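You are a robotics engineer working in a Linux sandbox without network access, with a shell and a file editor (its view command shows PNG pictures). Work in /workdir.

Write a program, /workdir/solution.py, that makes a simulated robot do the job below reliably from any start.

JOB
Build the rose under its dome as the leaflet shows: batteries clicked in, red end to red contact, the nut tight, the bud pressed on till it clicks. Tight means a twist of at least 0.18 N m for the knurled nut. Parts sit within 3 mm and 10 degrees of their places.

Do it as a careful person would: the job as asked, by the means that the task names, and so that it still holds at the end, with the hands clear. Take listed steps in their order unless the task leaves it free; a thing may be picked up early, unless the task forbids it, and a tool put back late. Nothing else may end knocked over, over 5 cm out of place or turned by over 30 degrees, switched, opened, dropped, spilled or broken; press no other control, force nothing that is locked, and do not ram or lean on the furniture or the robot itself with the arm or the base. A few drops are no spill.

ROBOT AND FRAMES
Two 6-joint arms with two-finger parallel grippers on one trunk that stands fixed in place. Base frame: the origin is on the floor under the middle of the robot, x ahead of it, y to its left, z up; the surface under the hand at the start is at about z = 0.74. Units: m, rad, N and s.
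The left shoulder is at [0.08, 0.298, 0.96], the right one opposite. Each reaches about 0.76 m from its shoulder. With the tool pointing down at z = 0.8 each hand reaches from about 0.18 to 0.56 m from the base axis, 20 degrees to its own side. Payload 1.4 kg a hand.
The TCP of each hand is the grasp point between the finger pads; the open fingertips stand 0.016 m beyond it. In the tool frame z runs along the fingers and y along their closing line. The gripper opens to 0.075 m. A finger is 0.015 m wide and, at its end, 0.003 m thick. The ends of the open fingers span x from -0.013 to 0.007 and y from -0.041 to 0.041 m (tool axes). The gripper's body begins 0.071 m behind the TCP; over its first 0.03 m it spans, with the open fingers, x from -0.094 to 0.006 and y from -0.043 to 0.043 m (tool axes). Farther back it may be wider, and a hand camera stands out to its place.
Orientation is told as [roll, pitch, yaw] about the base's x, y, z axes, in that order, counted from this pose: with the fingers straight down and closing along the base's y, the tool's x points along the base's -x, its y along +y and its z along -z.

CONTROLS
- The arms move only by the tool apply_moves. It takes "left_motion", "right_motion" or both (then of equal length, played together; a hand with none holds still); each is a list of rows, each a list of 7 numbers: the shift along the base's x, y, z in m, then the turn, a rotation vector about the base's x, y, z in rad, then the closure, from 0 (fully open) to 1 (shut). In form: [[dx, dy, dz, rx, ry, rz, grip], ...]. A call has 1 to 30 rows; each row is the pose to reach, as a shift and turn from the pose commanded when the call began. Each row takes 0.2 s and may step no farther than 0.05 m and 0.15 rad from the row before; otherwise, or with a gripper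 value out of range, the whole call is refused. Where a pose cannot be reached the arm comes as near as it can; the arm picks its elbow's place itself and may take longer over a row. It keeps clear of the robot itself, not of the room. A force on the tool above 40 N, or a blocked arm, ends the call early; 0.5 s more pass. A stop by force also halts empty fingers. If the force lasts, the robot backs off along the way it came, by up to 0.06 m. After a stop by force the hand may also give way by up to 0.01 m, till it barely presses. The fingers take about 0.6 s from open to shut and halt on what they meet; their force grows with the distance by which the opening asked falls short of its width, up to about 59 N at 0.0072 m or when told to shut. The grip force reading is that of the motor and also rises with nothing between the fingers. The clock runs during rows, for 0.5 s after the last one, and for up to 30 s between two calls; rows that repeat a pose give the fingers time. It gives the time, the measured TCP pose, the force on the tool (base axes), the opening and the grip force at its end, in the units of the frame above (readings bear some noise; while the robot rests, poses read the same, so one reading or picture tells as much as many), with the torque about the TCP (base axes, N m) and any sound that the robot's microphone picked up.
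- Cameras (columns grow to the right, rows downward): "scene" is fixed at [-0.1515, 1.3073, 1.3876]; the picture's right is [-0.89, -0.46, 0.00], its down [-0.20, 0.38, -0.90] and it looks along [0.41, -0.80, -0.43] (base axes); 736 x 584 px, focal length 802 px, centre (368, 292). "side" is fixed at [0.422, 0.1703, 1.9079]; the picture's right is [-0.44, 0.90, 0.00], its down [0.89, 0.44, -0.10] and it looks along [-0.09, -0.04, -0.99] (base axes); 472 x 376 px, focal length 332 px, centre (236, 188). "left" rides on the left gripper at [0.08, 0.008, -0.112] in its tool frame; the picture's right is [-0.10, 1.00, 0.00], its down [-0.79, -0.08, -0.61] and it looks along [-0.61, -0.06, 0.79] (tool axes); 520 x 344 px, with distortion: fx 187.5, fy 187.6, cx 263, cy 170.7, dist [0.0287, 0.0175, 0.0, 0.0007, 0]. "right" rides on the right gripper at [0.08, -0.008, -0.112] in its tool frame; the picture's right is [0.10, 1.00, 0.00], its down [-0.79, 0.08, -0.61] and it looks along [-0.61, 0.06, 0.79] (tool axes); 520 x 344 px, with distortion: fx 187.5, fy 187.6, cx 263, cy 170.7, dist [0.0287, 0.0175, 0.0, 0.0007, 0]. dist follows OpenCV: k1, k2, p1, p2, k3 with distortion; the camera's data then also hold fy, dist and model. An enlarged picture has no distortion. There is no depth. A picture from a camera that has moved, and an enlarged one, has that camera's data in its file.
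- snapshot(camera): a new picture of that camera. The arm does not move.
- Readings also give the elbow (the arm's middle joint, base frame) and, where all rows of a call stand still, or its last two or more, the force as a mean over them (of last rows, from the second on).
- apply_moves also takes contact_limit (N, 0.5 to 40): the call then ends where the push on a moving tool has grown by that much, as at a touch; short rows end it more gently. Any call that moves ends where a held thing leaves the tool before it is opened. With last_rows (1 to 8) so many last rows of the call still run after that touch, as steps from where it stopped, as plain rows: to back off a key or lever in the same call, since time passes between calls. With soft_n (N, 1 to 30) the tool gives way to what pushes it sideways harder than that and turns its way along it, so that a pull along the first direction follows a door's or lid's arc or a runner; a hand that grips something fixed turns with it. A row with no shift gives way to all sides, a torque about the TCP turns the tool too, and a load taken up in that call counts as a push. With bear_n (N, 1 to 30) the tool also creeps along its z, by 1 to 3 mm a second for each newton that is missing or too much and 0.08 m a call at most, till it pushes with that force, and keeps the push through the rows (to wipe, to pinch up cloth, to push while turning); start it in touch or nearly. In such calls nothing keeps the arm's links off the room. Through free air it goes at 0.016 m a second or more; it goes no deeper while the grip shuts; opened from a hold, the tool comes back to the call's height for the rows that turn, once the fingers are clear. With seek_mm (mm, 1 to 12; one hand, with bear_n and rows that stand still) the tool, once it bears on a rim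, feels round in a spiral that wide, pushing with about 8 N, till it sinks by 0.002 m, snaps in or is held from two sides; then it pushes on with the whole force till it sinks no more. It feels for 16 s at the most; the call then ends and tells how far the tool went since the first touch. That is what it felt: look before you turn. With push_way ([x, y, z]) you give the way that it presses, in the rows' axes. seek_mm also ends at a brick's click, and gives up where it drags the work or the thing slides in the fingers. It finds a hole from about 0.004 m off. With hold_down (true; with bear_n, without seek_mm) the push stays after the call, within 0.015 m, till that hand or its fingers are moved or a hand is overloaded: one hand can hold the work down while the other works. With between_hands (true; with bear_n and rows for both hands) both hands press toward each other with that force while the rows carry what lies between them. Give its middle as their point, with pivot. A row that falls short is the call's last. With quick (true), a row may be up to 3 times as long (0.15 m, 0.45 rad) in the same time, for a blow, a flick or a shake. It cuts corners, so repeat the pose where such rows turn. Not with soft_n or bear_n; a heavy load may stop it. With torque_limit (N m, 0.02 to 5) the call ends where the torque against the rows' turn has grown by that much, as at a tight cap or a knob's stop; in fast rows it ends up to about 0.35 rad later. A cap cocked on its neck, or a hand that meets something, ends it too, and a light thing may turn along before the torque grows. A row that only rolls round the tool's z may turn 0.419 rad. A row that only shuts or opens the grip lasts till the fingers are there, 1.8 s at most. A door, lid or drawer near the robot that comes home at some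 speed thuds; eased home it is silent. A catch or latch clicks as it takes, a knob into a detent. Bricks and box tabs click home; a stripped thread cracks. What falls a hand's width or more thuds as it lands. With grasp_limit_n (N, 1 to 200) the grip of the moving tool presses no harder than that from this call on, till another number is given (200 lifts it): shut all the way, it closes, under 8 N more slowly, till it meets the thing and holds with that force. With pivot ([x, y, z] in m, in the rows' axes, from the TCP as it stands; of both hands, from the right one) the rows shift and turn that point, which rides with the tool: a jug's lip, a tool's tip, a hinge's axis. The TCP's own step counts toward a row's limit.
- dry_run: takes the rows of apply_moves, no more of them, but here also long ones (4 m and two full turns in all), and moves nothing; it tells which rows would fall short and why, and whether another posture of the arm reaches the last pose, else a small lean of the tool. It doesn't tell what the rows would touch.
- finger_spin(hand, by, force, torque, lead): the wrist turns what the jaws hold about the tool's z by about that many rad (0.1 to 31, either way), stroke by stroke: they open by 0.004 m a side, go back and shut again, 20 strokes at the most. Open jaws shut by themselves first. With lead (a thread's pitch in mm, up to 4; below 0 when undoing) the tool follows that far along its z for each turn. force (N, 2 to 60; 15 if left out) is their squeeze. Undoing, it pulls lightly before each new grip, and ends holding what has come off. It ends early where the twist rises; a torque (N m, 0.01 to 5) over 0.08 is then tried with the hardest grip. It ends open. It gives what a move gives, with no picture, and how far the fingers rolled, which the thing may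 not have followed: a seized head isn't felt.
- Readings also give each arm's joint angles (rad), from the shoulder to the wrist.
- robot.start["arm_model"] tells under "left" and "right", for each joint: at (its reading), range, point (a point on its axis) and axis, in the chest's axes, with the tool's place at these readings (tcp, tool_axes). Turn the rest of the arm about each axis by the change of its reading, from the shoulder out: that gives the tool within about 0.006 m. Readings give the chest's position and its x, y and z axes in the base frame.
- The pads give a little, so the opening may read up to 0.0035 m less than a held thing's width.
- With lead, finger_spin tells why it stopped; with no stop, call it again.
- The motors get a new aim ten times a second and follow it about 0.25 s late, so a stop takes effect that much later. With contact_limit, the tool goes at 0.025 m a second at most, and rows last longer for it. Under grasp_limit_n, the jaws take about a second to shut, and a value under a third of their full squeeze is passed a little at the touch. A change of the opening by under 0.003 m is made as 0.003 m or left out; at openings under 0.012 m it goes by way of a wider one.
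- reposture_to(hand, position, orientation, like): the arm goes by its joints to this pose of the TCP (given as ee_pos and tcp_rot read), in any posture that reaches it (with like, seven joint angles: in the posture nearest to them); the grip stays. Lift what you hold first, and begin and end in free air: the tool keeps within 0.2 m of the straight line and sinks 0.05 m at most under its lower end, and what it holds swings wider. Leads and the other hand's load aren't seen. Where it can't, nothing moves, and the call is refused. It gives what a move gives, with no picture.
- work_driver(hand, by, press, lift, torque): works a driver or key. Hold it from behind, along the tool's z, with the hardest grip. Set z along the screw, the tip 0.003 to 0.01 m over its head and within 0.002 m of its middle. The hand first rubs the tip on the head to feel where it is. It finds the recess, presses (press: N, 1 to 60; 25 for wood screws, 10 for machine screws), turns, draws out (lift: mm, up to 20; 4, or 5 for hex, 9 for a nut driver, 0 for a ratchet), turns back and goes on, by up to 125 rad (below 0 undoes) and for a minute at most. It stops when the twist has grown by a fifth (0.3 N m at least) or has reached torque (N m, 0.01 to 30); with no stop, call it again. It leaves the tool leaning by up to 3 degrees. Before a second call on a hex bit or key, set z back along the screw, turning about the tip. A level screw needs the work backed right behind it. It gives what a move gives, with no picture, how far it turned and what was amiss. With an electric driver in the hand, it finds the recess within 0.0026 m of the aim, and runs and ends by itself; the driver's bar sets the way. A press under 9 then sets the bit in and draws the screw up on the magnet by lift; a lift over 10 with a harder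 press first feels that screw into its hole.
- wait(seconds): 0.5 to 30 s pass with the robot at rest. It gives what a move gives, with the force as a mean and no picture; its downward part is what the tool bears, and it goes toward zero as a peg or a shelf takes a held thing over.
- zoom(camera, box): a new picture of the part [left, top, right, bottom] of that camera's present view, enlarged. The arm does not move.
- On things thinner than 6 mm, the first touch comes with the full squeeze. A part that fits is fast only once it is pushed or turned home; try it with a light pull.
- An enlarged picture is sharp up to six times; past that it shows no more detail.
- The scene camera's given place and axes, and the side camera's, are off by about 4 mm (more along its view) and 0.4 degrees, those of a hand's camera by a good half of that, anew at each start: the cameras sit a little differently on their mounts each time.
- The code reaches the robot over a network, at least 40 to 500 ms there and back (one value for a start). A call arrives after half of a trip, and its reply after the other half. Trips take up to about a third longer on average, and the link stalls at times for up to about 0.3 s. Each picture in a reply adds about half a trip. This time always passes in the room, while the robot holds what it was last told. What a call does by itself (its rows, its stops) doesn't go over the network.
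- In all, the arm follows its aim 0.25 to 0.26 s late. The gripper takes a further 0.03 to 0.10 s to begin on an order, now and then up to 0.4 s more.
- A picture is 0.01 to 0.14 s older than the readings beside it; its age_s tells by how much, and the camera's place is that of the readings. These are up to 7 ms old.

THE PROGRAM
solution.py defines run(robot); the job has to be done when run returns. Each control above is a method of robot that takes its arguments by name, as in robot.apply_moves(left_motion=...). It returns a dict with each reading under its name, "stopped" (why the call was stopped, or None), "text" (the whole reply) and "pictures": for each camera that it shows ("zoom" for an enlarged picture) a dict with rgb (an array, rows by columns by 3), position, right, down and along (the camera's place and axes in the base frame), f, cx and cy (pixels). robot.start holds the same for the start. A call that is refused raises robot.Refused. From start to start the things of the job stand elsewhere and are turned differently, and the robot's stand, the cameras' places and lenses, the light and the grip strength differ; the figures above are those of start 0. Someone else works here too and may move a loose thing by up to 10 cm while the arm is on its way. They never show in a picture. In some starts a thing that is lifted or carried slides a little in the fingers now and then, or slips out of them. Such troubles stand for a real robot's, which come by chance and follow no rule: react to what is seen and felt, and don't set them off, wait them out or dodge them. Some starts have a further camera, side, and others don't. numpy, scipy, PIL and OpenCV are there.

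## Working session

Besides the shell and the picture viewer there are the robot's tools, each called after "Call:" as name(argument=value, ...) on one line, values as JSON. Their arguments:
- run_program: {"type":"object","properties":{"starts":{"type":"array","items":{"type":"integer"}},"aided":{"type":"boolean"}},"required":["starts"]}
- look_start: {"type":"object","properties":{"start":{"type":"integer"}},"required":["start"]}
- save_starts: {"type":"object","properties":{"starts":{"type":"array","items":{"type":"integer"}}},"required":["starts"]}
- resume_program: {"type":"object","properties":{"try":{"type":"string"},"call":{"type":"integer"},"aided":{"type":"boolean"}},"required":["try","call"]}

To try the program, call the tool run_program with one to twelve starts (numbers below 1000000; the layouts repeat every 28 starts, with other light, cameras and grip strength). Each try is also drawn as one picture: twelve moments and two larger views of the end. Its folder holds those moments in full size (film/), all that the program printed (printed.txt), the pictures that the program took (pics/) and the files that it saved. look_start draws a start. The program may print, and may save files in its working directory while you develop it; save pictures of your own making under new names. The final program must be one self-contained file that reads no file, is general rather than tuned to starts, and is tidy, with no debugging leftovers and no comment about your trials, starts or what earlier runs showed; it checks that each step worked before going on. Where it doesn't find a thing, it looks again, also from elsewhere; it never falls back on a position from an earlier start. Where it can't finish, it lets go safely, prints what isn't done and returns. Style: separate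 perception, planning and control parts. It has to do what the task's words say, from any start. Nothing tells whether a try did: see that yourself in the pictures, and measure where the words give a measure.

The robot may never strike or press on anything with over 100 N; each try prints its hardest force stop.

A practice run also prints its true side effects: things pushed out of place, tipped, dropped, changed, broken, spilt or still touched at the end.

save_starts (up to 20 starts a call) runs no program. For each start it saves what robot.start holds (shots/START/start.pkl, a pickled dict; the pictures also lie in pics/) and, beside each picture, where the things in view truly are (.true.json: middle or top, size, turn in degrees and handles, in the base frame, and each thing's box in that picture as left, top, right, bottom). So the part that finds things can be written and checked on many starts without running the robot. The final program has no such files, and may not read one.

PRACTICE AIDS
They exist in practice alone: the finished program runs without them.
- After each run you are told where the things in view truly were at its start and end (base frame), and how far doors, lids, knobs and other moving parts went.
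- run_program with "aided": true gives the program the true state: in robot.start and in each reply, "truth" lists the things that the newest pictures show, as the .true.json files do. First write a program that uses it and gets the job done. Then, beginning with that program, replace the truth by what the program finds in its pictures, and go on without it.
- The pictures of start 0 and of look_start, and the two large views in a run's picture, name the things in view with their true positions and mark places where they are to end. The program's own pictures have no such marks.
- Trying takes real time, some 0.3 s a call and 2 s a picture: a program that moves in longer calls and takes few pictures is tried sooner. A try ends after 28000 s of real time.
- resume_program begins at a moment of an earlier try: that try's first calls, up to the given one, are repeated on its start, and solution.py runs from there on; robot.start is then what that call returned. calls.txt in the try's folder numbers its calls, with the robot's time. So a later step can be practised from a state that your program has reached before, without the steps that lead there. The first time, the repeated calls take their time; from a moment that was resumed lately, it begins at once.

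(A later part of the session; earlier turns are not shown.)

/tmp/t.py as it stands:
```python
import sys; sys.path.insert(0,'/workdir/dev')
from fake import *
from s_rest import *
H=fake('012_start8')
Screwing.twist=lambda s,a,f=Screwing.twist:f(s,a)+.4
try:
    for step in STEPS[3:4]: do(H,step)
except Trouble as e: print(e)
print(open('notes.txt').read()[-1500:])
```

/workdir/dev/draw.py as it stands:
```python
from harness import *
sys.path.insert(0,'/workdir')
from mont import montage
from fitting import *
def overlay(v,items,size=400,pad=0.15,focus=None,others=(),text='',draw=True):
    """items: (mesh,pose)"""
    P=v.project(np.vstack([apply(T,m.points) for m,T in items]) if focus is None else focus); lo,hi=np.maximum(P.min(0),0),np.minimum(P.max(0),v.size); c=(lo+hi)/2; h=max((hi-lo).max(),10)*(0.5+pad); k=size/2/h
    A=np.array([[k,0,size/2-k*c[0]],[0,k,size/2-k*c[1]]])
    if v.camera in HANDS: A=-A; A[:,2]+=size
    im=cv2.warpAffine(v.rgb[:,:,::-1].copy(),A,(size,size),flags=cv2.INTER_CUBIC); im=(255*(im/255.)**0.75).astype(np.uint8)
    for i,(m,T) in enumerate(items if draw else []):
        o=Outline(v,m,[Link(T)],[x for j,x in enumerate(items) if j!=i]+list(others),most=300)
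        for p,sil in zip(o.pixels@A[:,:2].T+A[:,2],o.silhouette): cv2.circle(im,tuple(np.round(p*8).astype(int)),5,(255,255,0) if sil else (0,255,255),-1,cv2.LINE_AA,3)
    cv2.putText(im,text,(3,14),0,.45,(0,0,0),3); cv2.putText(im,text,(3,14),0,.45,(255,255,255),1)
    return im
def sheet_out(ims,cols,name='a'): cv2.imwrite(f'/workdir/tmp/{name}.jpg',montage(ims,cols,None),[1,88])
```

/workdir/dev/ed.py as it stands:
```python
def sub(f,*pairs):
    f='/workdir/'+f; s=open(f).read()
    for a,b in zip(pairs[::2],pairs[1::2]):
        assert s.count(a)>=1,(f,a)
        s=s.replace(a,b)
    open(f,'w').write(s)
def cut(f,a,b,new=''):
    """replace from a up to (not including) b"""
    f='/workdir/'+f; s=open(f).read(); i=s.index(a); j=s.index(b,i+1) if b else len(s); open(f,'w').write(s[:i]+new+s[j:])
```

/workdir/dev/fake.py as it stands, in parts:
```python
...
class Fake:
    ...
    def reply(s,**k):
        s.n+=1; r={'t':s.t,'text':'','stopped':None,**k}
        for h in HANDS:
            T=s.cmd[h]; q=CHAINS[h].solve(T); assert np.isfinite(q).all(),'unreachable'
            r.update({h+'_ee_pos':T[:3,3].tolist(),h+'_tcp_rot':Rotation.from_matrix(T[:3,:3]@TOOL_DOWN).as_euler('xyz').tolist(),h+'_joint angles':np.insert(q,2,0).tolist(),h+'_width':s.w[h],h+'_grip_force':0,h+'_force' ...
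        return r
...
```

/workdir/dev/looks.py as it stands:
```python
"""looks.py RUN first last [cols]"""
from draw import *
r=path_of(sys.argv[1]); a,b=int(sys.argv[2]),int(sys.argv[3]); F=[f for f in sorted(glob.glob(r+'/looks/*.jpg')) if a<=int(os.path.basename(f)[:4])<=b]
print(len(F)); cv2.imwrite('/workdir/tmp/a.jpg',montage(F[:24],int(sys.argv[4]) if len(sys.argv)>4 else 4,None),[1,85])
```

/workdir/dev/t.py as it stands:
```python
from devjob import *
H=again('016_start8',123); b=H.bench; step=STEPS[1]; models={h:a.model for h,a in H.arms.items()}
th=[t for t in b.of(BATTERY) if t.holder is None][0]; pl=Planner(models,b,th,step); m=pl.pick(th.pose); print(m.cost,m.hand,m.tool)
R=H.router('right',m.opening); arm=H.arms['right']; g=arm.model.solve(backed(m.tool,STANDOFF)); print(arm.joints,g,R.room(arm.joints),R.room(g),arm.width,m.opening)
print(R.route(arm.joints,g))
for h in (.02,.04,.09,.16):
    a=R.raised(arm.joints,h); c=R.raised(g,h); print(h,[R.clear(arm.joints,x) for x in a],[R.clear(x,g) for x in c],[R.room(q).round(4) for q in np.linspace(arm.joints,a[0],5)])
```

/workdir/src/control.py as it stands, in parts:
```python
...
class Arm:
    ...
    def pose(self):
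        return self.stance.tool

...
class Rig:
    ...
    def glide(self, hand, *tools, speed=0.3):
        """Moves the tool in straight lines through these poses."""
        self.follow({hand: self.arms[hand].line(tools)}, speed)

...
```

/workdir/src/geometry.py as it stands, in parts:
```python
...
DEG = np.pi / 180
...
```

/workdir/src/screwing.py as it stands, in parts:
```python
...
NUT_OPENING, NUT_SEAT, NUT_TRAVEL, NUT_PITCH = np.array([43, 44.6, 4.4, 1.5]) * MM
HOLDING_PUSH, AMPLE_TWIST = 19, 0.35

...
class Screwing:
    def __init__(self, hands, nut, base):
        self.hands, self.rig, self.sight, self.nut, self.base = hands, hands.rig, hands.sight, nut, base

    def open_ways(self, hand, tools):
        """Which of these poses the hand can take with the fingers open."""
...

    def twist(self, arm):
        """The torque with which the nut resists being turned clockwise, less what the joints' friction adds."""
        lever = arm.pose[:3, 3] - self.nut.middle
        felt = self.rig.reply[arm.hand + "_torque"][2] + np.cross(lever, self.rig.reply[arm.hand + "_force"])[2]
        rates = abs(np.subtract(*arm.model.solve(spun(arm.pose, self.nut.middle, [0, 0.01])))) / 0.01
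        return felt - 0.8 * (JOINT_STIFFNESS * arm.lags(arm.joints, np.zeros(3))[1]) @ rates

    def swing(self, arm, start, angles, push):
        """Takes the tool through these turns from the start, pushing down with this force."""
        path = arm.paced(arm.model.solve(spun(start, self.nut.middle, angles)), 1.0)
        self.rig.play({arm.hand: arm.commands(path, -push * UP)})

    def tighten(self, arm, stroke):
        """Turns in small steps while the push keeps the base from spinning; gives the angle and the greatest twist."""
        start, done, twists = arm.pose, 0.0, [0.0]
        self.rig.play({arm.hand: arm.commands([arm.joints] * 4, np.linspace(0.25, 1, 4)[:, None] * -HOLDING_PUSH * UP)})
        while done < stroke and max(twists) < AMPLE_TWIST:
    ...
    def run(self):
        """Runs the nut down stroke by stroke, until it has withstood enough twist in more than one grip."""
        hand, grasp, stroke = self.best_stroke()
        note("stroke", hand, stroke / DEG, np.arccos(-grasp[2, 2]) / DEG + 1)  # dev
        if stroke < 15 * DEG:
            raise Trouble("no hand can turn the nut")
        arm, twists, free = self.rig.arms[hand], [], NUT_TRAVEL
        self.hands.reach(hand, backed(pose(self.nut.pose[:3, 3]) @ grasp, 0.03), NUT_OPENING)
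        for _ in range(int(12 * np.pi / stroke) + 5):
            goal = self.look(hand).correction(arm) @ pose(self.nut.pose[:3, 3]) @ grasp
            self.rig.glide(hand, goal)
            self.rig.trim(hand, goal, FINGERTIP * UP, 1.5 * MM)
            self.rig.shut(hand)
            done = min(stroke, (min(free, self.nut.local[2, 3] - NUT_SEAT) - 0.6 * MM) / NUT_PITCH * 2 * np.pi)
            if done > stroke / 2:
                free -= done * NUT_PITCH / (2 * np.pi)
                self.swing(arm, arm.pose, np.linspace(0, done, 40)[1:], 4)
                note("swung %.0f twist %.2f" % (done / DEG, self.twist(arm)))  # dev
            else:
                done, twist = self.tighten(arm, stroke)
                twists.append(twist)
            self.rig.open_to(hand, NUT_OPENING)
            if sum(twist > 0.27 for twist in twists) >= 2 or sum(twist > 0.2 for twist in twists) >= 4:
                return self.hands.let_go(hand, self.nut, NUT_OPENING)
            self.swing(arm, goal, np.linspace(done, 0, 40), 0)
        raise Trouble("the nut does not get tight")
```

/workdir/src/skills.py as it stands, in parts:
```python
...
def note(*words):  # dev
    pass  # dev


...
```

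```bash
cd /workdir && cut -c1-150 runs/020_start2/notes.txt
```

```text
[183] lowered [0. 0. 0.] [-0.3 0.3 4.9] 9.4
[185] stroke right 240.0 11.0
[188] nut nut 0.74 d[0.7 -0.7 0.1 0deg] base 0.68 d[-0.2 -0.7 0.0 1deg] [-0.4 0.3 49. ] right/scene
[192] swung 240 twist -0.36
[197] nut nut 0.79 d[0.2 -0.0 -1.0 0deg] base 0.67 d[0.1 0.1 0.0 0deg] [-0.2 0.2 48.1] right/scene
[201] swung 240 twist -0.41
[206] nut nut 0.80 d[0.1 -0.0 -0.9 0deg] base 0.68 d[0.3 0.1 -0.0 0deg] [-0.1 0.2 47.1] right/scene
[212] swung 240 twist -0.44
[217] nut nut 0.77 d[0.0 0.0 -1.0 0deg] base 0.67 d[-0.0 0.6 -0.0 0deg] [-0.1 0.2 46.1] right/scene
[220] swung 192 twist -0.44
[224] nut nut 0.78 d[0.1 -0.1 -0.7 0deg] base 0.69 d[0.4 0.1 -0.1 0deg] [-0.1 0.2 45.5] right/scene
[228] turned 5 twist -0.38 [-0.3 1.5 0.3] 29.7
[229] turned 10 twist -0.43 [-0.2 3.1 0.3] 29.7
[230] turned 15 twist -0.47 [0.4 1.8 0.4] 29.7
[231] turned 20 twist -0.44 [ 0.3 3.5 -0. ] 29.7
[232] turned 25 twist -0.45 [ 0.7 1.7 -0.1] 29.7
[233] turned 30 twist -0.47 [ 0.1 2.5 -0.2] 29.7
[234] turned 35 twist -0.48 [ 0.2 2.2 -0.5] 29.7
[235] turned 50 twist -0.52 [-0.1 2.5 -0.7] 29.7
[236] turned 65 twist -0.53 [-0.1 2.5 -1. ] 29.7
[237] turned 80 twist -0.46 [-0.2 2.4 -1.2] 29.7
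[238] turned 95 twist -0.29 [ 0.3 2.6 -1.4] 29.7
[239] turned 110 twist -0.13 [ 0.2 2.1 -1.6] 29.7
[240] turned 125 twist -0.06 [ 0.9 1.9 -1.5] 29.7
[241] turned 140 twist -0.26 [ 1.1 1.3 -1.5] 29.7
[242] turned 155 twist -0.39 [ 1.2 1. -1.6] 29.7
[243] turned 170 twist -0.40 [ 1.2 0.6 -1.8] 29.7
[244] turned 185 twist -0.30 [ 1.5 0.4 -1.9] 29.4
[245] turned 200 twist -0.28 [ 2.1 -0. -2.2] 29.4
[246] turned 215 twist -0.16 [ 2.4 -0.2 -2.2] 29.4
[247] turned 230 twist -0.19 [ 1.3 -1.8 -3.7] 29.4
[248] turned 240 twist -0.03 [ 0.9 -1.4 -4.6] 29.4
[254] nut nut 0.78 d[0.0 -0.0 -0.8 0deg] base 0.67 d[-0.1 -0.1 -0.0 0deg] [-0. 0.2 44.6] right/scene
[258] turned 5 twist -0.13 [ 0.1 0.8 -0.5] 29.4
[259] turned 10 twist -0.21 [-0.4 2. -1. ] 29.4
[260] turned 15 twist 0.02 [ 0.4 1.7 -1.8] 29.4
[261] turned 20 twist 0.10 [ 0.3 1.3 -2.7] 29.7
[262] turned 25 twist -0.15 [ 0.2 1.2 -3.6] 29.7
[263] turned 30 twist -0.22 [-0.3 2.4 -4.3] 29.7
[264] turned 35 twist -0.23 [-0.5 3.2 -5.1] 29.7
[269] nut nut 0.79 d[-0.0 -0.0 -0.0 0deg] base 0.68 d[0.1 0.2 -0.0 0deg] [-0. 0.2 44.6] right/scene
[273] turned 5 twist -0.05 [-0.4 2.4 -0.5] 29.4
[274] turned 10 twist -0.11 [ 0. 0.4 -1.3] 29.4
[275] turned 15 twist -0.10 [ 0.1 2.5 -2. ] 29.4
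[276] turned 20 twist 0.11 [ 0.5 2.1 -2.9] 29.7
[277] turned 25 twist -0.03 [ 0.5 2.4 -3.7] 29.7
[278] turned 30 twist -0.19 [ 0.4 2.8 -4.4] 29.7
[279] turned 35 twist -0.32 [-0. 3.4 -5.3] 29.7
[284] nut nut 0.78 d[0.0 -0.0 -0.0 0deg] base 0.67 d[0.2 -0.0 -0.0 0deg] [ 0. 0.1 44.6] right/scene
[288] turned 5 twist 0.01 [0.1 2. 0.5] 29.4
[289] turned 10 twist -0.18 [ 0.5 2.8 -0.5] 29.4
[290] turned 15 twist -0.13 [ 0. 4.2 -1.7] 29.4
[291] turned 20 twist -0.02 [ 1. 2.3 -2.2] 29.7
[292] turned 25 twist 0.01 [ 0.9 2.6 -2.7] 29.7
[293] turned 30 twist -0.12 [ 0.4 3.2 -3.6] 29.7
[294] turned 35 twist -0.21 [ 0.1 3.8 -4. ] 29.7
[295] turned 50 twist -0.04 [ 0.7 5.5 -5. ] 29.4
[300] nut nut 0.80 d[-0.0 0.0 0.0 0deg] base 0.68 d[0.0 0.0 -0.0 0deg] [-0. 0.1 44.6] right/scene
[304] turned 5 twist 0.01 [-0.6 2.8 0. ] 29.4
[305] turned 10 twist -0.02 [ 0.1 1.5 -0.3] 29.4
[306] turned 15 twist -0.17 [-0.4 3. -1.6] 29.4
[307] turned 20 twist -0.11 [ 0.4 2.5 -2.1] 29.4
[308] turned 25 twist -0.04 [ 0.2 2.7 -2.9] 29.7
[309] turned 30 twist -0.11 [ 0.3 3.3 -3.4] 29.7
[310] turned 35 twist -0.23 [-0.4 3.5 -4. ] 29.7
[311] turned 50 twist -0.06 [-0.1 5.6 -4.9] 29.4
[316] nut nut 0.78 d[0.0 -0.0 -0.0 0deg] base 0.68 d[-0.1 0.3 -0.0 0deg] [-0. 0.1 44.6] right/scene
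[320] turned 5 twist -0.02 [-0.4 2.3 -0.3] 29.4
[321] turned 10 twist 0.04 [ 0.1 1.9 -0.6] 29.4
[322] turned 15 twist -0.13 [ 0.2 2.4 -1.7] 29.4
[323] turned 20 twist -0.20 [ 0.4 2.3 -2.6] 29.4
[324] turned 25 twist -0.15 [ 0.3 2.6 -3.3] 29.4
[325] turned 30 twist -0.06 [ 0.3 2.7 -3.7] 29.7
[326] turned 35 twist -0.18 [-0.2 3.2 -4.3] 29.7
[327] turned 50 twist -0.19 [-0.1 4.9 -5.7] 29.4
[332] nut nut 0.80 d[0.0 0.0 -0.0 0deg] base 0.67 d[0.2 0.8 -0.0 0deg] [ 0. 0.1 44.6] right/scene
[337] turned 5 twist -0.10 [ 0. 1.4 -0.2] 29.4
[338] turned 10 twist -0.01 [ 1. 2.3 -0.9] 29.4
[339] turned 15 twist -0.07 [ 0.7 1.1 -1.7] 29.4
[340] turned 20 twist -0.25 [ 0.2 2.5 -2.6] 29.4
[341] turned 25 twist -0.18 [-0.1 2.3 -3.1] 29.4
[342] turned 30 twist -0.02 [-0.4 2.5 -3.3] 29.4
[343] turned 35 twist -0.12 [-0.4 2.9 -4.3] 29.7
[344] turned 50 twist -0.21 [-0.4 4. -5.9] 29.4
[349] nut nut 0.78 d[-0.0 0.0 0.0 0deg] base 0.69 d[-0.1 -0.1 0.0 0deg] [ 0. 0.2 44.6] right/scene
[353] turned 5 twist -0.10 [-0.6 3.2 0.1] 29.4
[354] turned 10 twist 0.03 [ 0.1 2.7 -0.5] 29.4
[355] turned 15 twist 0.01 [ 0.4 2.5 -1.5] 29.4
[356] turned 20 twist -0.10 [ 0.5 3. -2.2] 29.4
[357] turned 25 twist -0.22 [ 0.3 3.6 -3. ] 29.4
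[358] turned 30 twist -0.10 [ 0.2 3.6 -3.4] 29.4
[359] turned 35 twist -0.06 [ 0.2 3.6 -4.2] 29.7
[360] turned 50 twist -0.24 [ 0.4 5.3 -5.5] 29.7
[365] nut nut 0.80 d[-0.0 0.0 -0.0 0deg] base 0.67 d[0.2 0.0 -0.0 0deg] [ 0. 0.2 44.6] right/scene
[369] turned 5 twist -0.10 [-0.6 3.5 0.1] 29.4
[370] turned 10 twist -0.02 [-0.2 3.2 -0.5] 29.4
[371] turned 15 twist 0.06 [ 0.8 2.2 -1.2] 29.4
[372] turned 20 twist -0.14 [ 0.6 2.2 -2. ] 29.7
[373] turned 25 twist -0.18 [ 0.4 3.2 -2.8] 29.4
[374] turned 30 twist -0.19 [ 0. 4. -3.] 29.4
[375] turned 35 twist -0.09 [ 0.1 3.6 -3.7] 29.7
[376] turned 50 twist -0.20 [-0.1 4.9 -5.6] 29.7
[381] nut nut 0.78 d[-0.0 -0.0 -0.0 0deg] base 0.68 d[-0.2 0.2 -0.0 0deg] [ 0. 0.1 44.6] right/scene
[385] turned 5 twist -0.19 [-0.3 2.1 0.1] 29.7
[386] turned 10 twist -0.19 [ 0.2 1.4 -1. ] 29.4
[387] turned 15 twist -0.07 [ 0.2 2.1 -1.5] 29.4
[388] turned 20 twist -0.07 [ 0.4 1.7 -2.2] 29.7
[389] turned 25 twist -0.10 [ 0.2 2.6 -2.8] 29.7
[390] turned 30 twist -0.25 [-0.2 3.4 -3.3] 29.4
[391] turned 35 twist -0.17 [-0.1 3.6 -3.7] 29.4
[392] turned 50 twist -0.15 [-0.2 4.6 -5.1] 30.0
[395] the nut does not get tight
```

```bash
cd /workdir && export OMP_NUM_THREADS=1 && cat > /tmp/e.py <<'EOF'
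import sys; sys.path.insert(0,'/workdir/dev')
from ed import *
cut('src/screwing.py','    def twist(self','    def swing','''    def twist(self, arm):
        """The torque with which the nut resists being turned clockwise, less what the joints' friction adds."""
        lever = arm.pose[:3, 3] - self.nut.middle
        return self.rig.reply[arm.hand + "_torque"][2] + np.cross(lever, self.rig.reply[arm.hand + "_force"])[2] - self.friction

    def idle(self, arm, start, stroke):
        """Learns what twist is read while the open fingers go round the nut."""
        twists = []
        for angle in np.array([1, 2, 3]) / 3 * min(stroke, 36 * DEG):
            self.swing(arm, start, [angle], 0)
            twists.append(self.twist(arm))
        note("idle", *["%.2f" % twist for twist in twists])  # dev
        self.friction = max(np.mean(twists), 0.04)
        self.swing(arm, start, np.linspace(angle, 0, 9), 0)

''')
sub('src/screwing.py','hands.sight, nut, base\n','hands.sight, nut, base\n        self.friction = 0.0\n',
'''            self.rig.glide(hand, goal)
''','''            self.rig.glide(hand, goal)
            if not self.friction:
                self.idle(arm, goal, stroke)
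''','19, 0.35','19, 0.38')
EOF
python /tmp/e.py; timeout 500 python /tmp/t.py | tail -5
```

```text
[342] turned 185 twist -0.00 [-0.3 -0.2 -0.6] 31.0
[343] turned 200 twist -0.00 [-0.4 -0.3 -0.6] 31.0
[344] turned 215 twist -0.00 [-0.5 -0.3 -0.7] 31.0
[345] turned 225 twist -0.00 [-0.5 -0.3 -0.7] 31.0
```

Call:
resume_program(try="016_start2", call=179)

```text
start 2: the program ran to its end; ended at 545 s after 187 calls; force stops 0; side effects: none; picture: runs/021_start2/film.png
truly, at the start (base frame, m): dome base middle [0.461, -0.224, 0.767], turned -85.0 degrees; battery cover middle [0.395, -0.491, 0.747], turned 11.0 degrees; rose stem middle [0.488, -0.065, 0.799], turned -90.0 degrees; rose leaf middle [0.295, 0.12, 0.75], turned -45.0 degrees; rose leaf middle [0.327, -0.245, 0.745], turned -153.0 degrees; rose leaf middle [0.297, -0.142, 0.745], turned -113.0 degrees; rose calyx middle [0.358, -0.035, 0.761], turned 80.0 degrees; outer petal middle [0.445, 0.133, 0.751], turned 3.0 degrees; outer petal middle [0.538, -0.116, 0.744], turned 6.0 degrees; outer petal middle [0.62, 0.167, 0.744], turned 25.0 degrees; outer petal middle [0.468, 0.267, 0.744], turned -143.0 degrees; large petal ring middle [0.662, 0.05, 0.76], turned -166.0 degrees; small petal ring middle [0.274, 0.204, 0.757], turned -85.0 degrees; clear dome middle [0.58, -0.509, 0.831], turned 139.0 degrees; battery middle [0.607, -0.21, 0.747], turned 106.0 degrees; battery middle [0.508, -0.344, 0.747], turned -39.0 degrees
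truly, at the end (base frame, m): dome base middle [0.462, -0.223, 0.767], turned -84.0 degrees; battery cover middle [0.462, -0.223, 0.777], turned -29.0 degrees; rose stem middle [0.461, -0.222, 0.826], turned -84.0 degrees; rose leaf middle [0.44, -0.224, 0.804], turned -174.0 degrees; rose leaf middle [0.385, -0.126, 0.745], turned -143.0 degrees; rose leaf middle [0.458, -0.2, 0.818], turned 96.0 degrees; rose calyx middle [0.358, -0.035, 0.761], turned 80.0 degrees; outer petal middle [0.445, 0.133, 0.751], turned 3.0 degrees; outer petal middle [0.538, -0.116, 0.744], turned 6.0 degrees; outer petal middle [0.62, 0.167, 0.744], turned 25.0 degrees; outer petal middle [0.468, 0.267, 0.744], turned -143.0 degrees; large petal ring middle [0.662, 0.05, 0.76], turned -166.0 degrees; small petal ring middle [0.274, 0.204, 0.757], turned -85.0 degrees; clear dome middle [0.58, -0.509, 0.831], turned 139.0 degrees; knurled nut middle [0.462, -0.223, 0.789], turned -28.0 degrees; lamp bud middle [0.441, -0.097, 0.748], turned 96.0 degrees
```

```bash
cd /workdir && cut -c1-150 runs/021_start2/notes.txt; cat runs/021_start2/printed.txt | tail
```

```text
[184] lowered [0. 0. 0.] [-0.2 0.7 4.9] 9.4
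[186] stroke right 240.0 11.0
[189] nut nut 0.74 d[1.1 -0.9 0.1 1deg] base 0.68 d[-0.1 -0.5 0.0 1deg] [-0.5 0.3 49. ] right/scene
[193] idle 0.01 0.02 0.05
[197] swung 240 twist 0.03
[202] nut nut 0.80 d[0.3 -0.0 -0.9 0deg] base 0.67 d[0.2 -0.1 0.0 0deg] [-0.2 0.2 48.1] right/scene
[206] swung 240 twist 0.01
[211] nut nut 0.80 d[0.1 0.0 -1.0 0deg] base 0.67 d[0.1 0.1 -0.0 0deg] [-0.2 0.2 47.1] right/scene
[215] swung 240 twist 0.00
[220] nut nut 0.80 d[0.0 -0.0 -1.0 0deg] base 0.67 d[0.1 0.2 -0.0 0deg] [-0.1 0.2 46.1] right/scene
[223] swung 192 twist -0.09
[227] nut nut 0.79 d[0.1 -0.0 -0.7 0deg] base 0.67 d[0.3 0.4 -0.0 0deg] [-0. 0.2 45.4] right/scene
[231] turned 5 twist -0.01 [0.2 3.4 0.8] 29.7
[232] turned 10 twist -0.01 [-0.1 1.8 0.5] 29.7
[233] turned 15 twist 0.00 [0.3 2.2 0.3] 29.7
[234] turned 20 twist 0.03 [0.4 2.6 0.2] 29.7
[235] turned 25 twist 0.01 [ 0.5 3. -0.1] 29.7
[236] turned 30 twist 0.03 [ 0.1 2.8 -0.3] 29.7
[237] turned 35 twist 0.01 [ 0.1 2.8 -0.5] 29.7
[238] turned 50 twist 0.00 [-0.1 2.7 -0.6] 29.7
[239] turned 65 twist 0.02 [-0.1 2.8 -1. ] 29.7
[240] turned 80 twist 0.03 [-0.2 2.8 -1.2] 29.7
[241] turned 95 twist 0.01 [ 0.2 2.8 -1.3] 29.7
[242] turned 110 twist -0.00 [ 0.5 2.4 -1.5] 29.7
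[243] turned 125 twist 0.05 [ 0.6 2. -1.6] 29.7
[244] turned 140 twist -0.02 [ 0.9 1.5 -1.8] 29.7
[245] turned 155 twist 0.04 [ 1.3 1.3 -1.9] 29.7
[246] turned 170 twist 0.05 [ 1.5 1.1 -1.9] 29.7
[247] turned 185 twist 0.15 [ 2.1 0.4 -1.8] 29.7
[248] turned 190 twist 0.26 [ 1.6 0.5 -2.4] 29.4
[249] turned 195 twist 0.16 [ 2.1 0.6 -2.7] 29.4
[250] turned 200 twist 0.23 [ 1.9 0.3 -3.1] 29.4
[251] turned 205 twist 0.23 [ 2.4 0.3 -3.4] 29.4
[252] turned 210 twist 0.24 [ 2.4 0.4 -3.2] 29.7
[253] turned 215 twist 0.33 [ 2.5 0.2 -3.4] 29.4
[254] turned 220 twist 0.33 [ 2. 0.4 -3.5] 29.7
[255] turned 225 twist 0.36 [ 1.4 0.4 -4. ] 29.7
[256] turned 230 twist 0.27 [ 1.2 -0.9 -4.4] 29.7
[262] nut nut 0.79 d[-0.0 0.0 -0.8 0deg] base 0.68 d[-0.0 0.2 -0.0 0deg] [-0. 0.2 44.6] right/scene
[266] turned 5 twist 0.32 [-0.1 2.7 0. ] 29.4
[267] turned 10 twist 0.26 [ 0.2 1.5 -0.8] 29.4
[268] turned 15 twist 0.46 [ 0.4 2.3 -1.6] 29.4
[275] DONE nut 0.76 d[-0.0 -0.1 -0.0 0deg] base 0.71 d[-0.0 0.7 -0.1 0deg] right/scene/side
[275] PLAN stem right 200.0 13.0
[278] before pick stem 0.92 d[-0.7 0.1 -0.4 3deg] right/scene
[282] at grasp [-0.2 0.4 -0.8 0deg]
[283] shut 5.1 54.3
[286] hold stem 0.91 d[1.3 -0.3 -0.0 1deg] right/scene
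[286] seat 0.0 12.9 0.0
[290] aim stem 0.91 d[0.2 0.0 -1.5 1deg] base 0.78 d[-0.7 0.5 0.1 0deg] right/scene
[290] hover [ 1. -2. 35.4]
[295] lowered [0. 0. 0.] [ 0.1 -0.4 20.4] 27.0
[296] down [0.1 0.9 3.3] 0.0
[298] pushed [-0.1 1.1 2.7]
[302] DONE stem 0.92 d[0.1 0.2 3.3 0deg] base 0.75 d[-0.2 -0.1 -0.0 0deg] right/scene
[302] PLAN front leaf right 0.8 7.2
[305] before pick leaf 0.90 d[-0.4 -0.0 -0.2 1deg] right/scene
[306] at grasp [1.0 -0.3 0.9 0deg]
[307] shut 12.4 54.2
[310] hold leaf 0.89 d[-0.4 0.1 -1.8 1deg] right/scene
[310] seat 0.8 1.2 43.3
[314] aim leaf 0.86 d[0.2 -0.1 -0.4 1deg] stem 0.91 d[-0.7 0.6 2.5 1deg] right/scene
[314] hover [-1.4 -1.5 88.3]
[316] lowered [0. 0. 0.] [-0.3 1. 71.4] 85.0
[317] down [-1.1 0.5 41.4] 43.3
[321] DONE leaf 0.88 d[-0.2 0.0 -2.7 3deg] stem 0.91 d[0.6 -1.6 -0.3 2deg] right/scene
[321] PLAN left leaf right 0.5 15.1
[324] before pick leaf 0.89 d[-0.3 0.1 0.1 1deg] right/scene
[326] at grasp [0.1 1.2 0.3 0deg]
[327] shut 12.4 54.5
[330] hold leaf 0.90 d[-0.0 -0.6 -1.0 1deg] right/scene
[330] seat 0.5 31.2 0.0
[335] aim leaf 0.86 d[0.1 -0.0 -0.2 0deg] stem 0.89 d[0.8 -1.4 0.6 2deg] right/scene/side
[335] hover [ 0.1 0.3 76.6]
[337] lowered [0. 0. 0.] [ 2.3 7. 73.9] 71.0
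[339] pushed [ 1.2 8.3 74.2]
[343] aim leaf 0.88 d[0.0 -0.0 -0.2 0deg] stem 0.89 d[0.6 -0.3 0.1 1deg] right/scene/side
[345] lowered [0. 0. 0.] [ 0.1 0. 58.2] 71.0
[346] down [ 0.9 -0.6 0. ] 0.0
[351] DONE leaf 0.90 d[0.5 0.7 -0.7 3deg] stem 0.57 d[-1.8 0.2 -0.4 2deg] right/scene/side
[351] PLAN right leaf right 1.3 23.9
[354] before pick leaf 0.88 d[0.3 0.9 -0.4 1deg] right/scene
[355] at grasp [-0.8 0.1 0.6 0deg]
[356] shut 12.4 53.8
[359] hold leaf 0.49 d[4.5 4.3 -1.6 24deg] right/scene
[359] stage
[363] PLAN right leaf right 0.8 12.0
[366] before pick leaf 0.40 d[-1.1 -0.4 -1.8 5deg] right/scene
[366] the leaf is not where it was
```

```bash
cd /workdir/dev && export OMP_NUM_THREADS=1 && python looks.py 021_start2 290 400 4
```

```text
31
```

View /workdir/tmp/a.jpg

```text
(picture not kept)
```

```bash
cd /workdir/dev && export OMP_NUM_THREADS=1 && python looks.py 021_start2 354 400 3
```

```text
6
```

View /workdir/tmp/a.jpg

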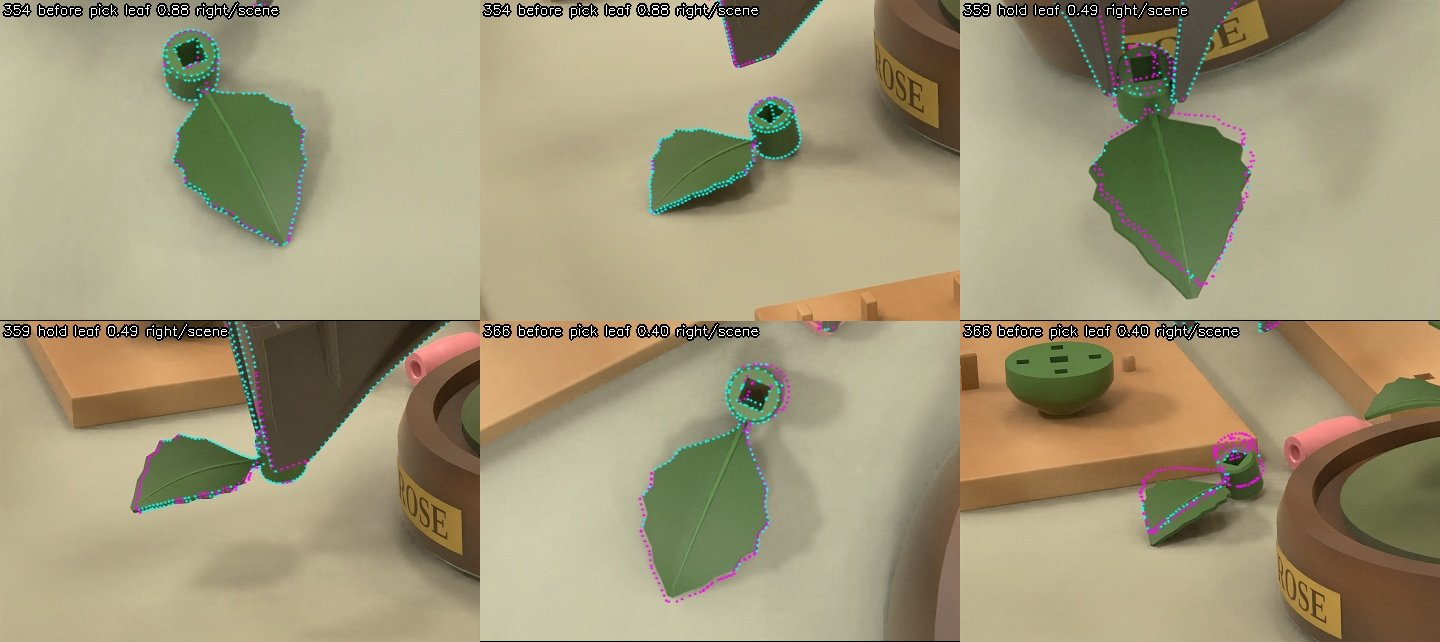

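```bash
cd /workdir && sed -n 1,126p src/views.py | grep -n "" | sed -n 8,126p | cut -d: -f2- | head -125; sed -n 1,51p src/robotshape.py | tail -42
```

```text
# ----------------------------------------------------------------------------
# Pictures, and the uncertain poses that their cameras hang on.
# ----------------------------------------------------------------------------


class Link:
    """A pose that a fit may change, with what was believed of it before (in its own axes); rigid if no doubt is given."""

    def __init__(self, transform, covariance=None):
        self.pose = self.expected = transform
        self.covariance = self.posterior = covariance

    @classmethod
    def upright(cls, transform, covariance):
        """A link whose covariance is given in the parent's axes."""
        back = np.kron(np.eye(2), transform[:3, :3].T)
        return cls(transform, back @ covariance @ back.T)


def chained(links):
    result = np.eye(4)
    for link in links:
        result = result @ link.pose
    return result


class View:
    """A picture without distortion; stances tell how the arms stood when it was taken."""

    def __init__(self, camera, picture, stances):
        self.camera, self.stances = camera, stances
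        self.rgb = np.ascontiguousarray(picture["rgb"])
        self.focal = float(picture["f"])
        self.centre = np.array([picture["cx"], picture["cy"]]) - 0.5
        self.size = np.array(self.rgb.shape[1::-1])
        if picture.get("dist") is not None:
            flat = np.array([[self.focal, 0, self.centre[0]], [0, self.focal, self.centre[1]], [0, 0, 1]])
            lens = flat.copy()
            lens[1, 1] = picture.get("fy", self.focal)
            maps = cv2.initUndistortRectifyMap(lens, np.array(picture["dist"], float), None, flat,
                                               tuple(map(int, self.size)), cv2.CV_32FC1)
            self.rgb = cv2.remap(self.rgb, *maps, cv2.INTER_CUBIC, borderMode=cv2.BORDER_REPLICATE)
        self.given = pose(picture["position"], frame(picture["along"], picture["down"]))
        self.links = [Link(self.given)]
        self.palette = None
        self.pyramid = [cv2.GaussianBlur(self.rgb, (0, 0), 0.6)]

    @property
    def pose(self):
        return chained(self.links)

    @cached_property
    def robot(self):
        return robot_shapes(self.stances)

    @cached_property
    def hidden(self):
        return self.covered(self.robot, 3)

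    def forget(self):
        """Drops what was worked out from an earlier calibration."""
        for name in ("robot", "hidden"):
            self.__dict__.pop(name, None)

    def covered(self, placed, margin=0):
        """Which pixels these meshes cover, with a margin in pixels."""
        mask, back = np.zeros(self.rgb.shape[:2], np.uint8), inverse(self.pose)
        for mesh, transform in placed:
            local = apply(back @ transform, mesh.points)
            pixels = np.clip(self.pixels(local), -3e4, 3e4)
            beyond = np.packbits(np.hstack([pixels < 0, pixels > self.size, local[:, 2:] < 0.01]), axis=1)[:, 0]
            shown = np.bitwise_and.reduce(beyond[mesh.faces], 1) == 0
            shown &= mesh.normals @ inverse(back @ transform)[:3, 3] > mesh.offsets
            for corners in np.round(pixels[mesh.faces[shown]]).astype(np.int32):
                cv2.fillConvexPoly(mask, corners, 1)
        return cv2.dilate(mask, np.ones((2 * margin + 1,) * 2, np.uint8)) > 0

    def pixels(self, local):
        """Pixels of points given in the camera's frame."""
        return local[..., :2] * (self.focal / np.maximum(local[..., 2:], 0.01)) + self.centre

    def project(self, points):
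        return self.pixels(apply(inverse(self.pose), points))

    def rays(self, pixels):
        flat = (np.asarray(pixels, float) - self.centre) / self.focal
        return unit(np.concatenate([flat, np.ones_like(flat[..., :1])], -1) @ self.pose[:3, :3].T)

    def inside(self, pixels, margin=0):
        return ((pixels >= margin) & (pixels <= self.size - 1 - margin)).all(-1)

    def shows(self, points):
        """Which points lie in the picture, and not where the robot is."""
        local = apply(inverse(self.pose), points)
        pixels = self.pixels(local)
        columns, rows = np.moveaxis(np.clip(np.round(pixels), 0, self.size - 1).astype(int), -1, 0)
        return self.inside(pixels) & (local[..., 2] > 0.03) & ~self.hidden[rows, columns]

    def pixel_slopes(self, points):
        """How the pixels of points change with the points: (..., 2, 3)."""
        local = apply(inverse(self.pose), points)
        depth = np.maximum(local[..., 2:], 0.01)
        axes = self.pose[:3, :3].T
        return (axes[:2] - (local[..., :2] / depth)[..., None] * axes[2]) * (self.focal / depth)[..., None]

    def blurred(self, step):
        """The picture, halved so often that samples this many pixels apart do not alias, and how often."""
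        level = max(0, int(np.log2(step * 1.2)))
        while len(self.pyramid) <= level:
            self.pyramid.append(cv2.pyrDown(self.pyramid[-1]))
        return self.pyramid[level], level

    def sample(self, pixels, step=1.0):
        """The colours at a grid of pixels."""
        image, level = self.blurred(step)
        spots = (pixels / 2 ** level).astype(np.float32)
        return cv2.remap(image, spots[..., 0], spots[..., 1], cv2.INTER_LINEAR,
                         borderMode=cv2.BORDER_REPLICATE).astype(np.float32)
# ----------------------------------------------------------------------------
FULL_OPENING = 0.075
FINGERTIP = 0.016


def finger_rings(gap):
    """Sections of the finger on the tool's +y side, this many millimetres from the middle."""
    levels = [(16, -4.4, 1.6), (14.5, -5.6, 3.2), (0, -18.6, 6), (-10, -27.4, 7.7), (-20, -36.4, 11.3),
              (-33, -48.1, 17), (-43, -60.9, 21.1), (-50, -74.5, 23.9), (-55, -92, 25.4), (-62, -94, 25)]
    return np.array([[(6.2, (16 - z) * 0.05, z), (6.2, outer, z), (back, outer, z), (back, (16 - z) * 0.05, z)]
                     for z, back, outer in levels]) + (0, gap, 0)


PALM = Mesh(block((-95, -44, -90), (7, 44, -62), DARK), block((-95, -16, -111), (-74, 16, -90), DARK),
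            rod(30, -200, -90, DARK).at(at(-44)), block((-15, -5, -131), (80, 5, -119), DARK),
            block((-12, -13, 0), (12, 13, 26), DARK).at(at(80, 0, -113, pitch=142)))
ARM_LINKS = [Mesh(rod(48, -105, 45, DARK)),
             Mesh(rod(42, 0, 264, UNKNOWN), rod(42, -48, 48, DARK).at(at(z=264, roll=90))),
             Mesh(rod(38, 30, 245, UNKNOWN).at(at(z=60, pitch=90)), rod(40, 0, 70, DARK).at(at(15, pitch=20)),
                  rod(36, -42, 42, DARK).at(at(245, 0, 60, roll=90))),
             Mesh(rod(33, 38, 105, DARK).at(at(z=-74, pitch=90)), block((-30, -34, -50), (62, 34, 0), DARK))]
STAND = Mesh(block((-85, -435, 790), (165, 435, 856), DARK), rod(30, 850, 1700, DARK).at(at(-45)))


@lru_cache(64)
def fingers_shape(width):
    return Mesh(*[capped(finger_rings(width / 2 / MM) * (1, side, 1), DARK) for side in (1, -1)])


def link_poses(model, joints):
    """The poses of the arm's links up to the wrist, then of the tool, at these true joint angles."""
    ends = np.array([pose(point) for point in model.chain.points[:5]] + [model.chain.tool])
    return (model.foot @ model.chain.carried(joints) @ ends)[..., [0, 1, 2, 3, 5], :, :]


def robot_shapes(stances, fingers=True):
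    """The robot's meshes with their poses."""
    placed = [(STAND, np.eye(4))]
    for stance in stances.values():
        poses = link_poses(stance.model, stance.true_joints)
        placed += [*zip([*ARM_LINKS, PALM], poses), *[(fingers_shape(stance.width), poses[-1])] * fingers]
    return placed
```

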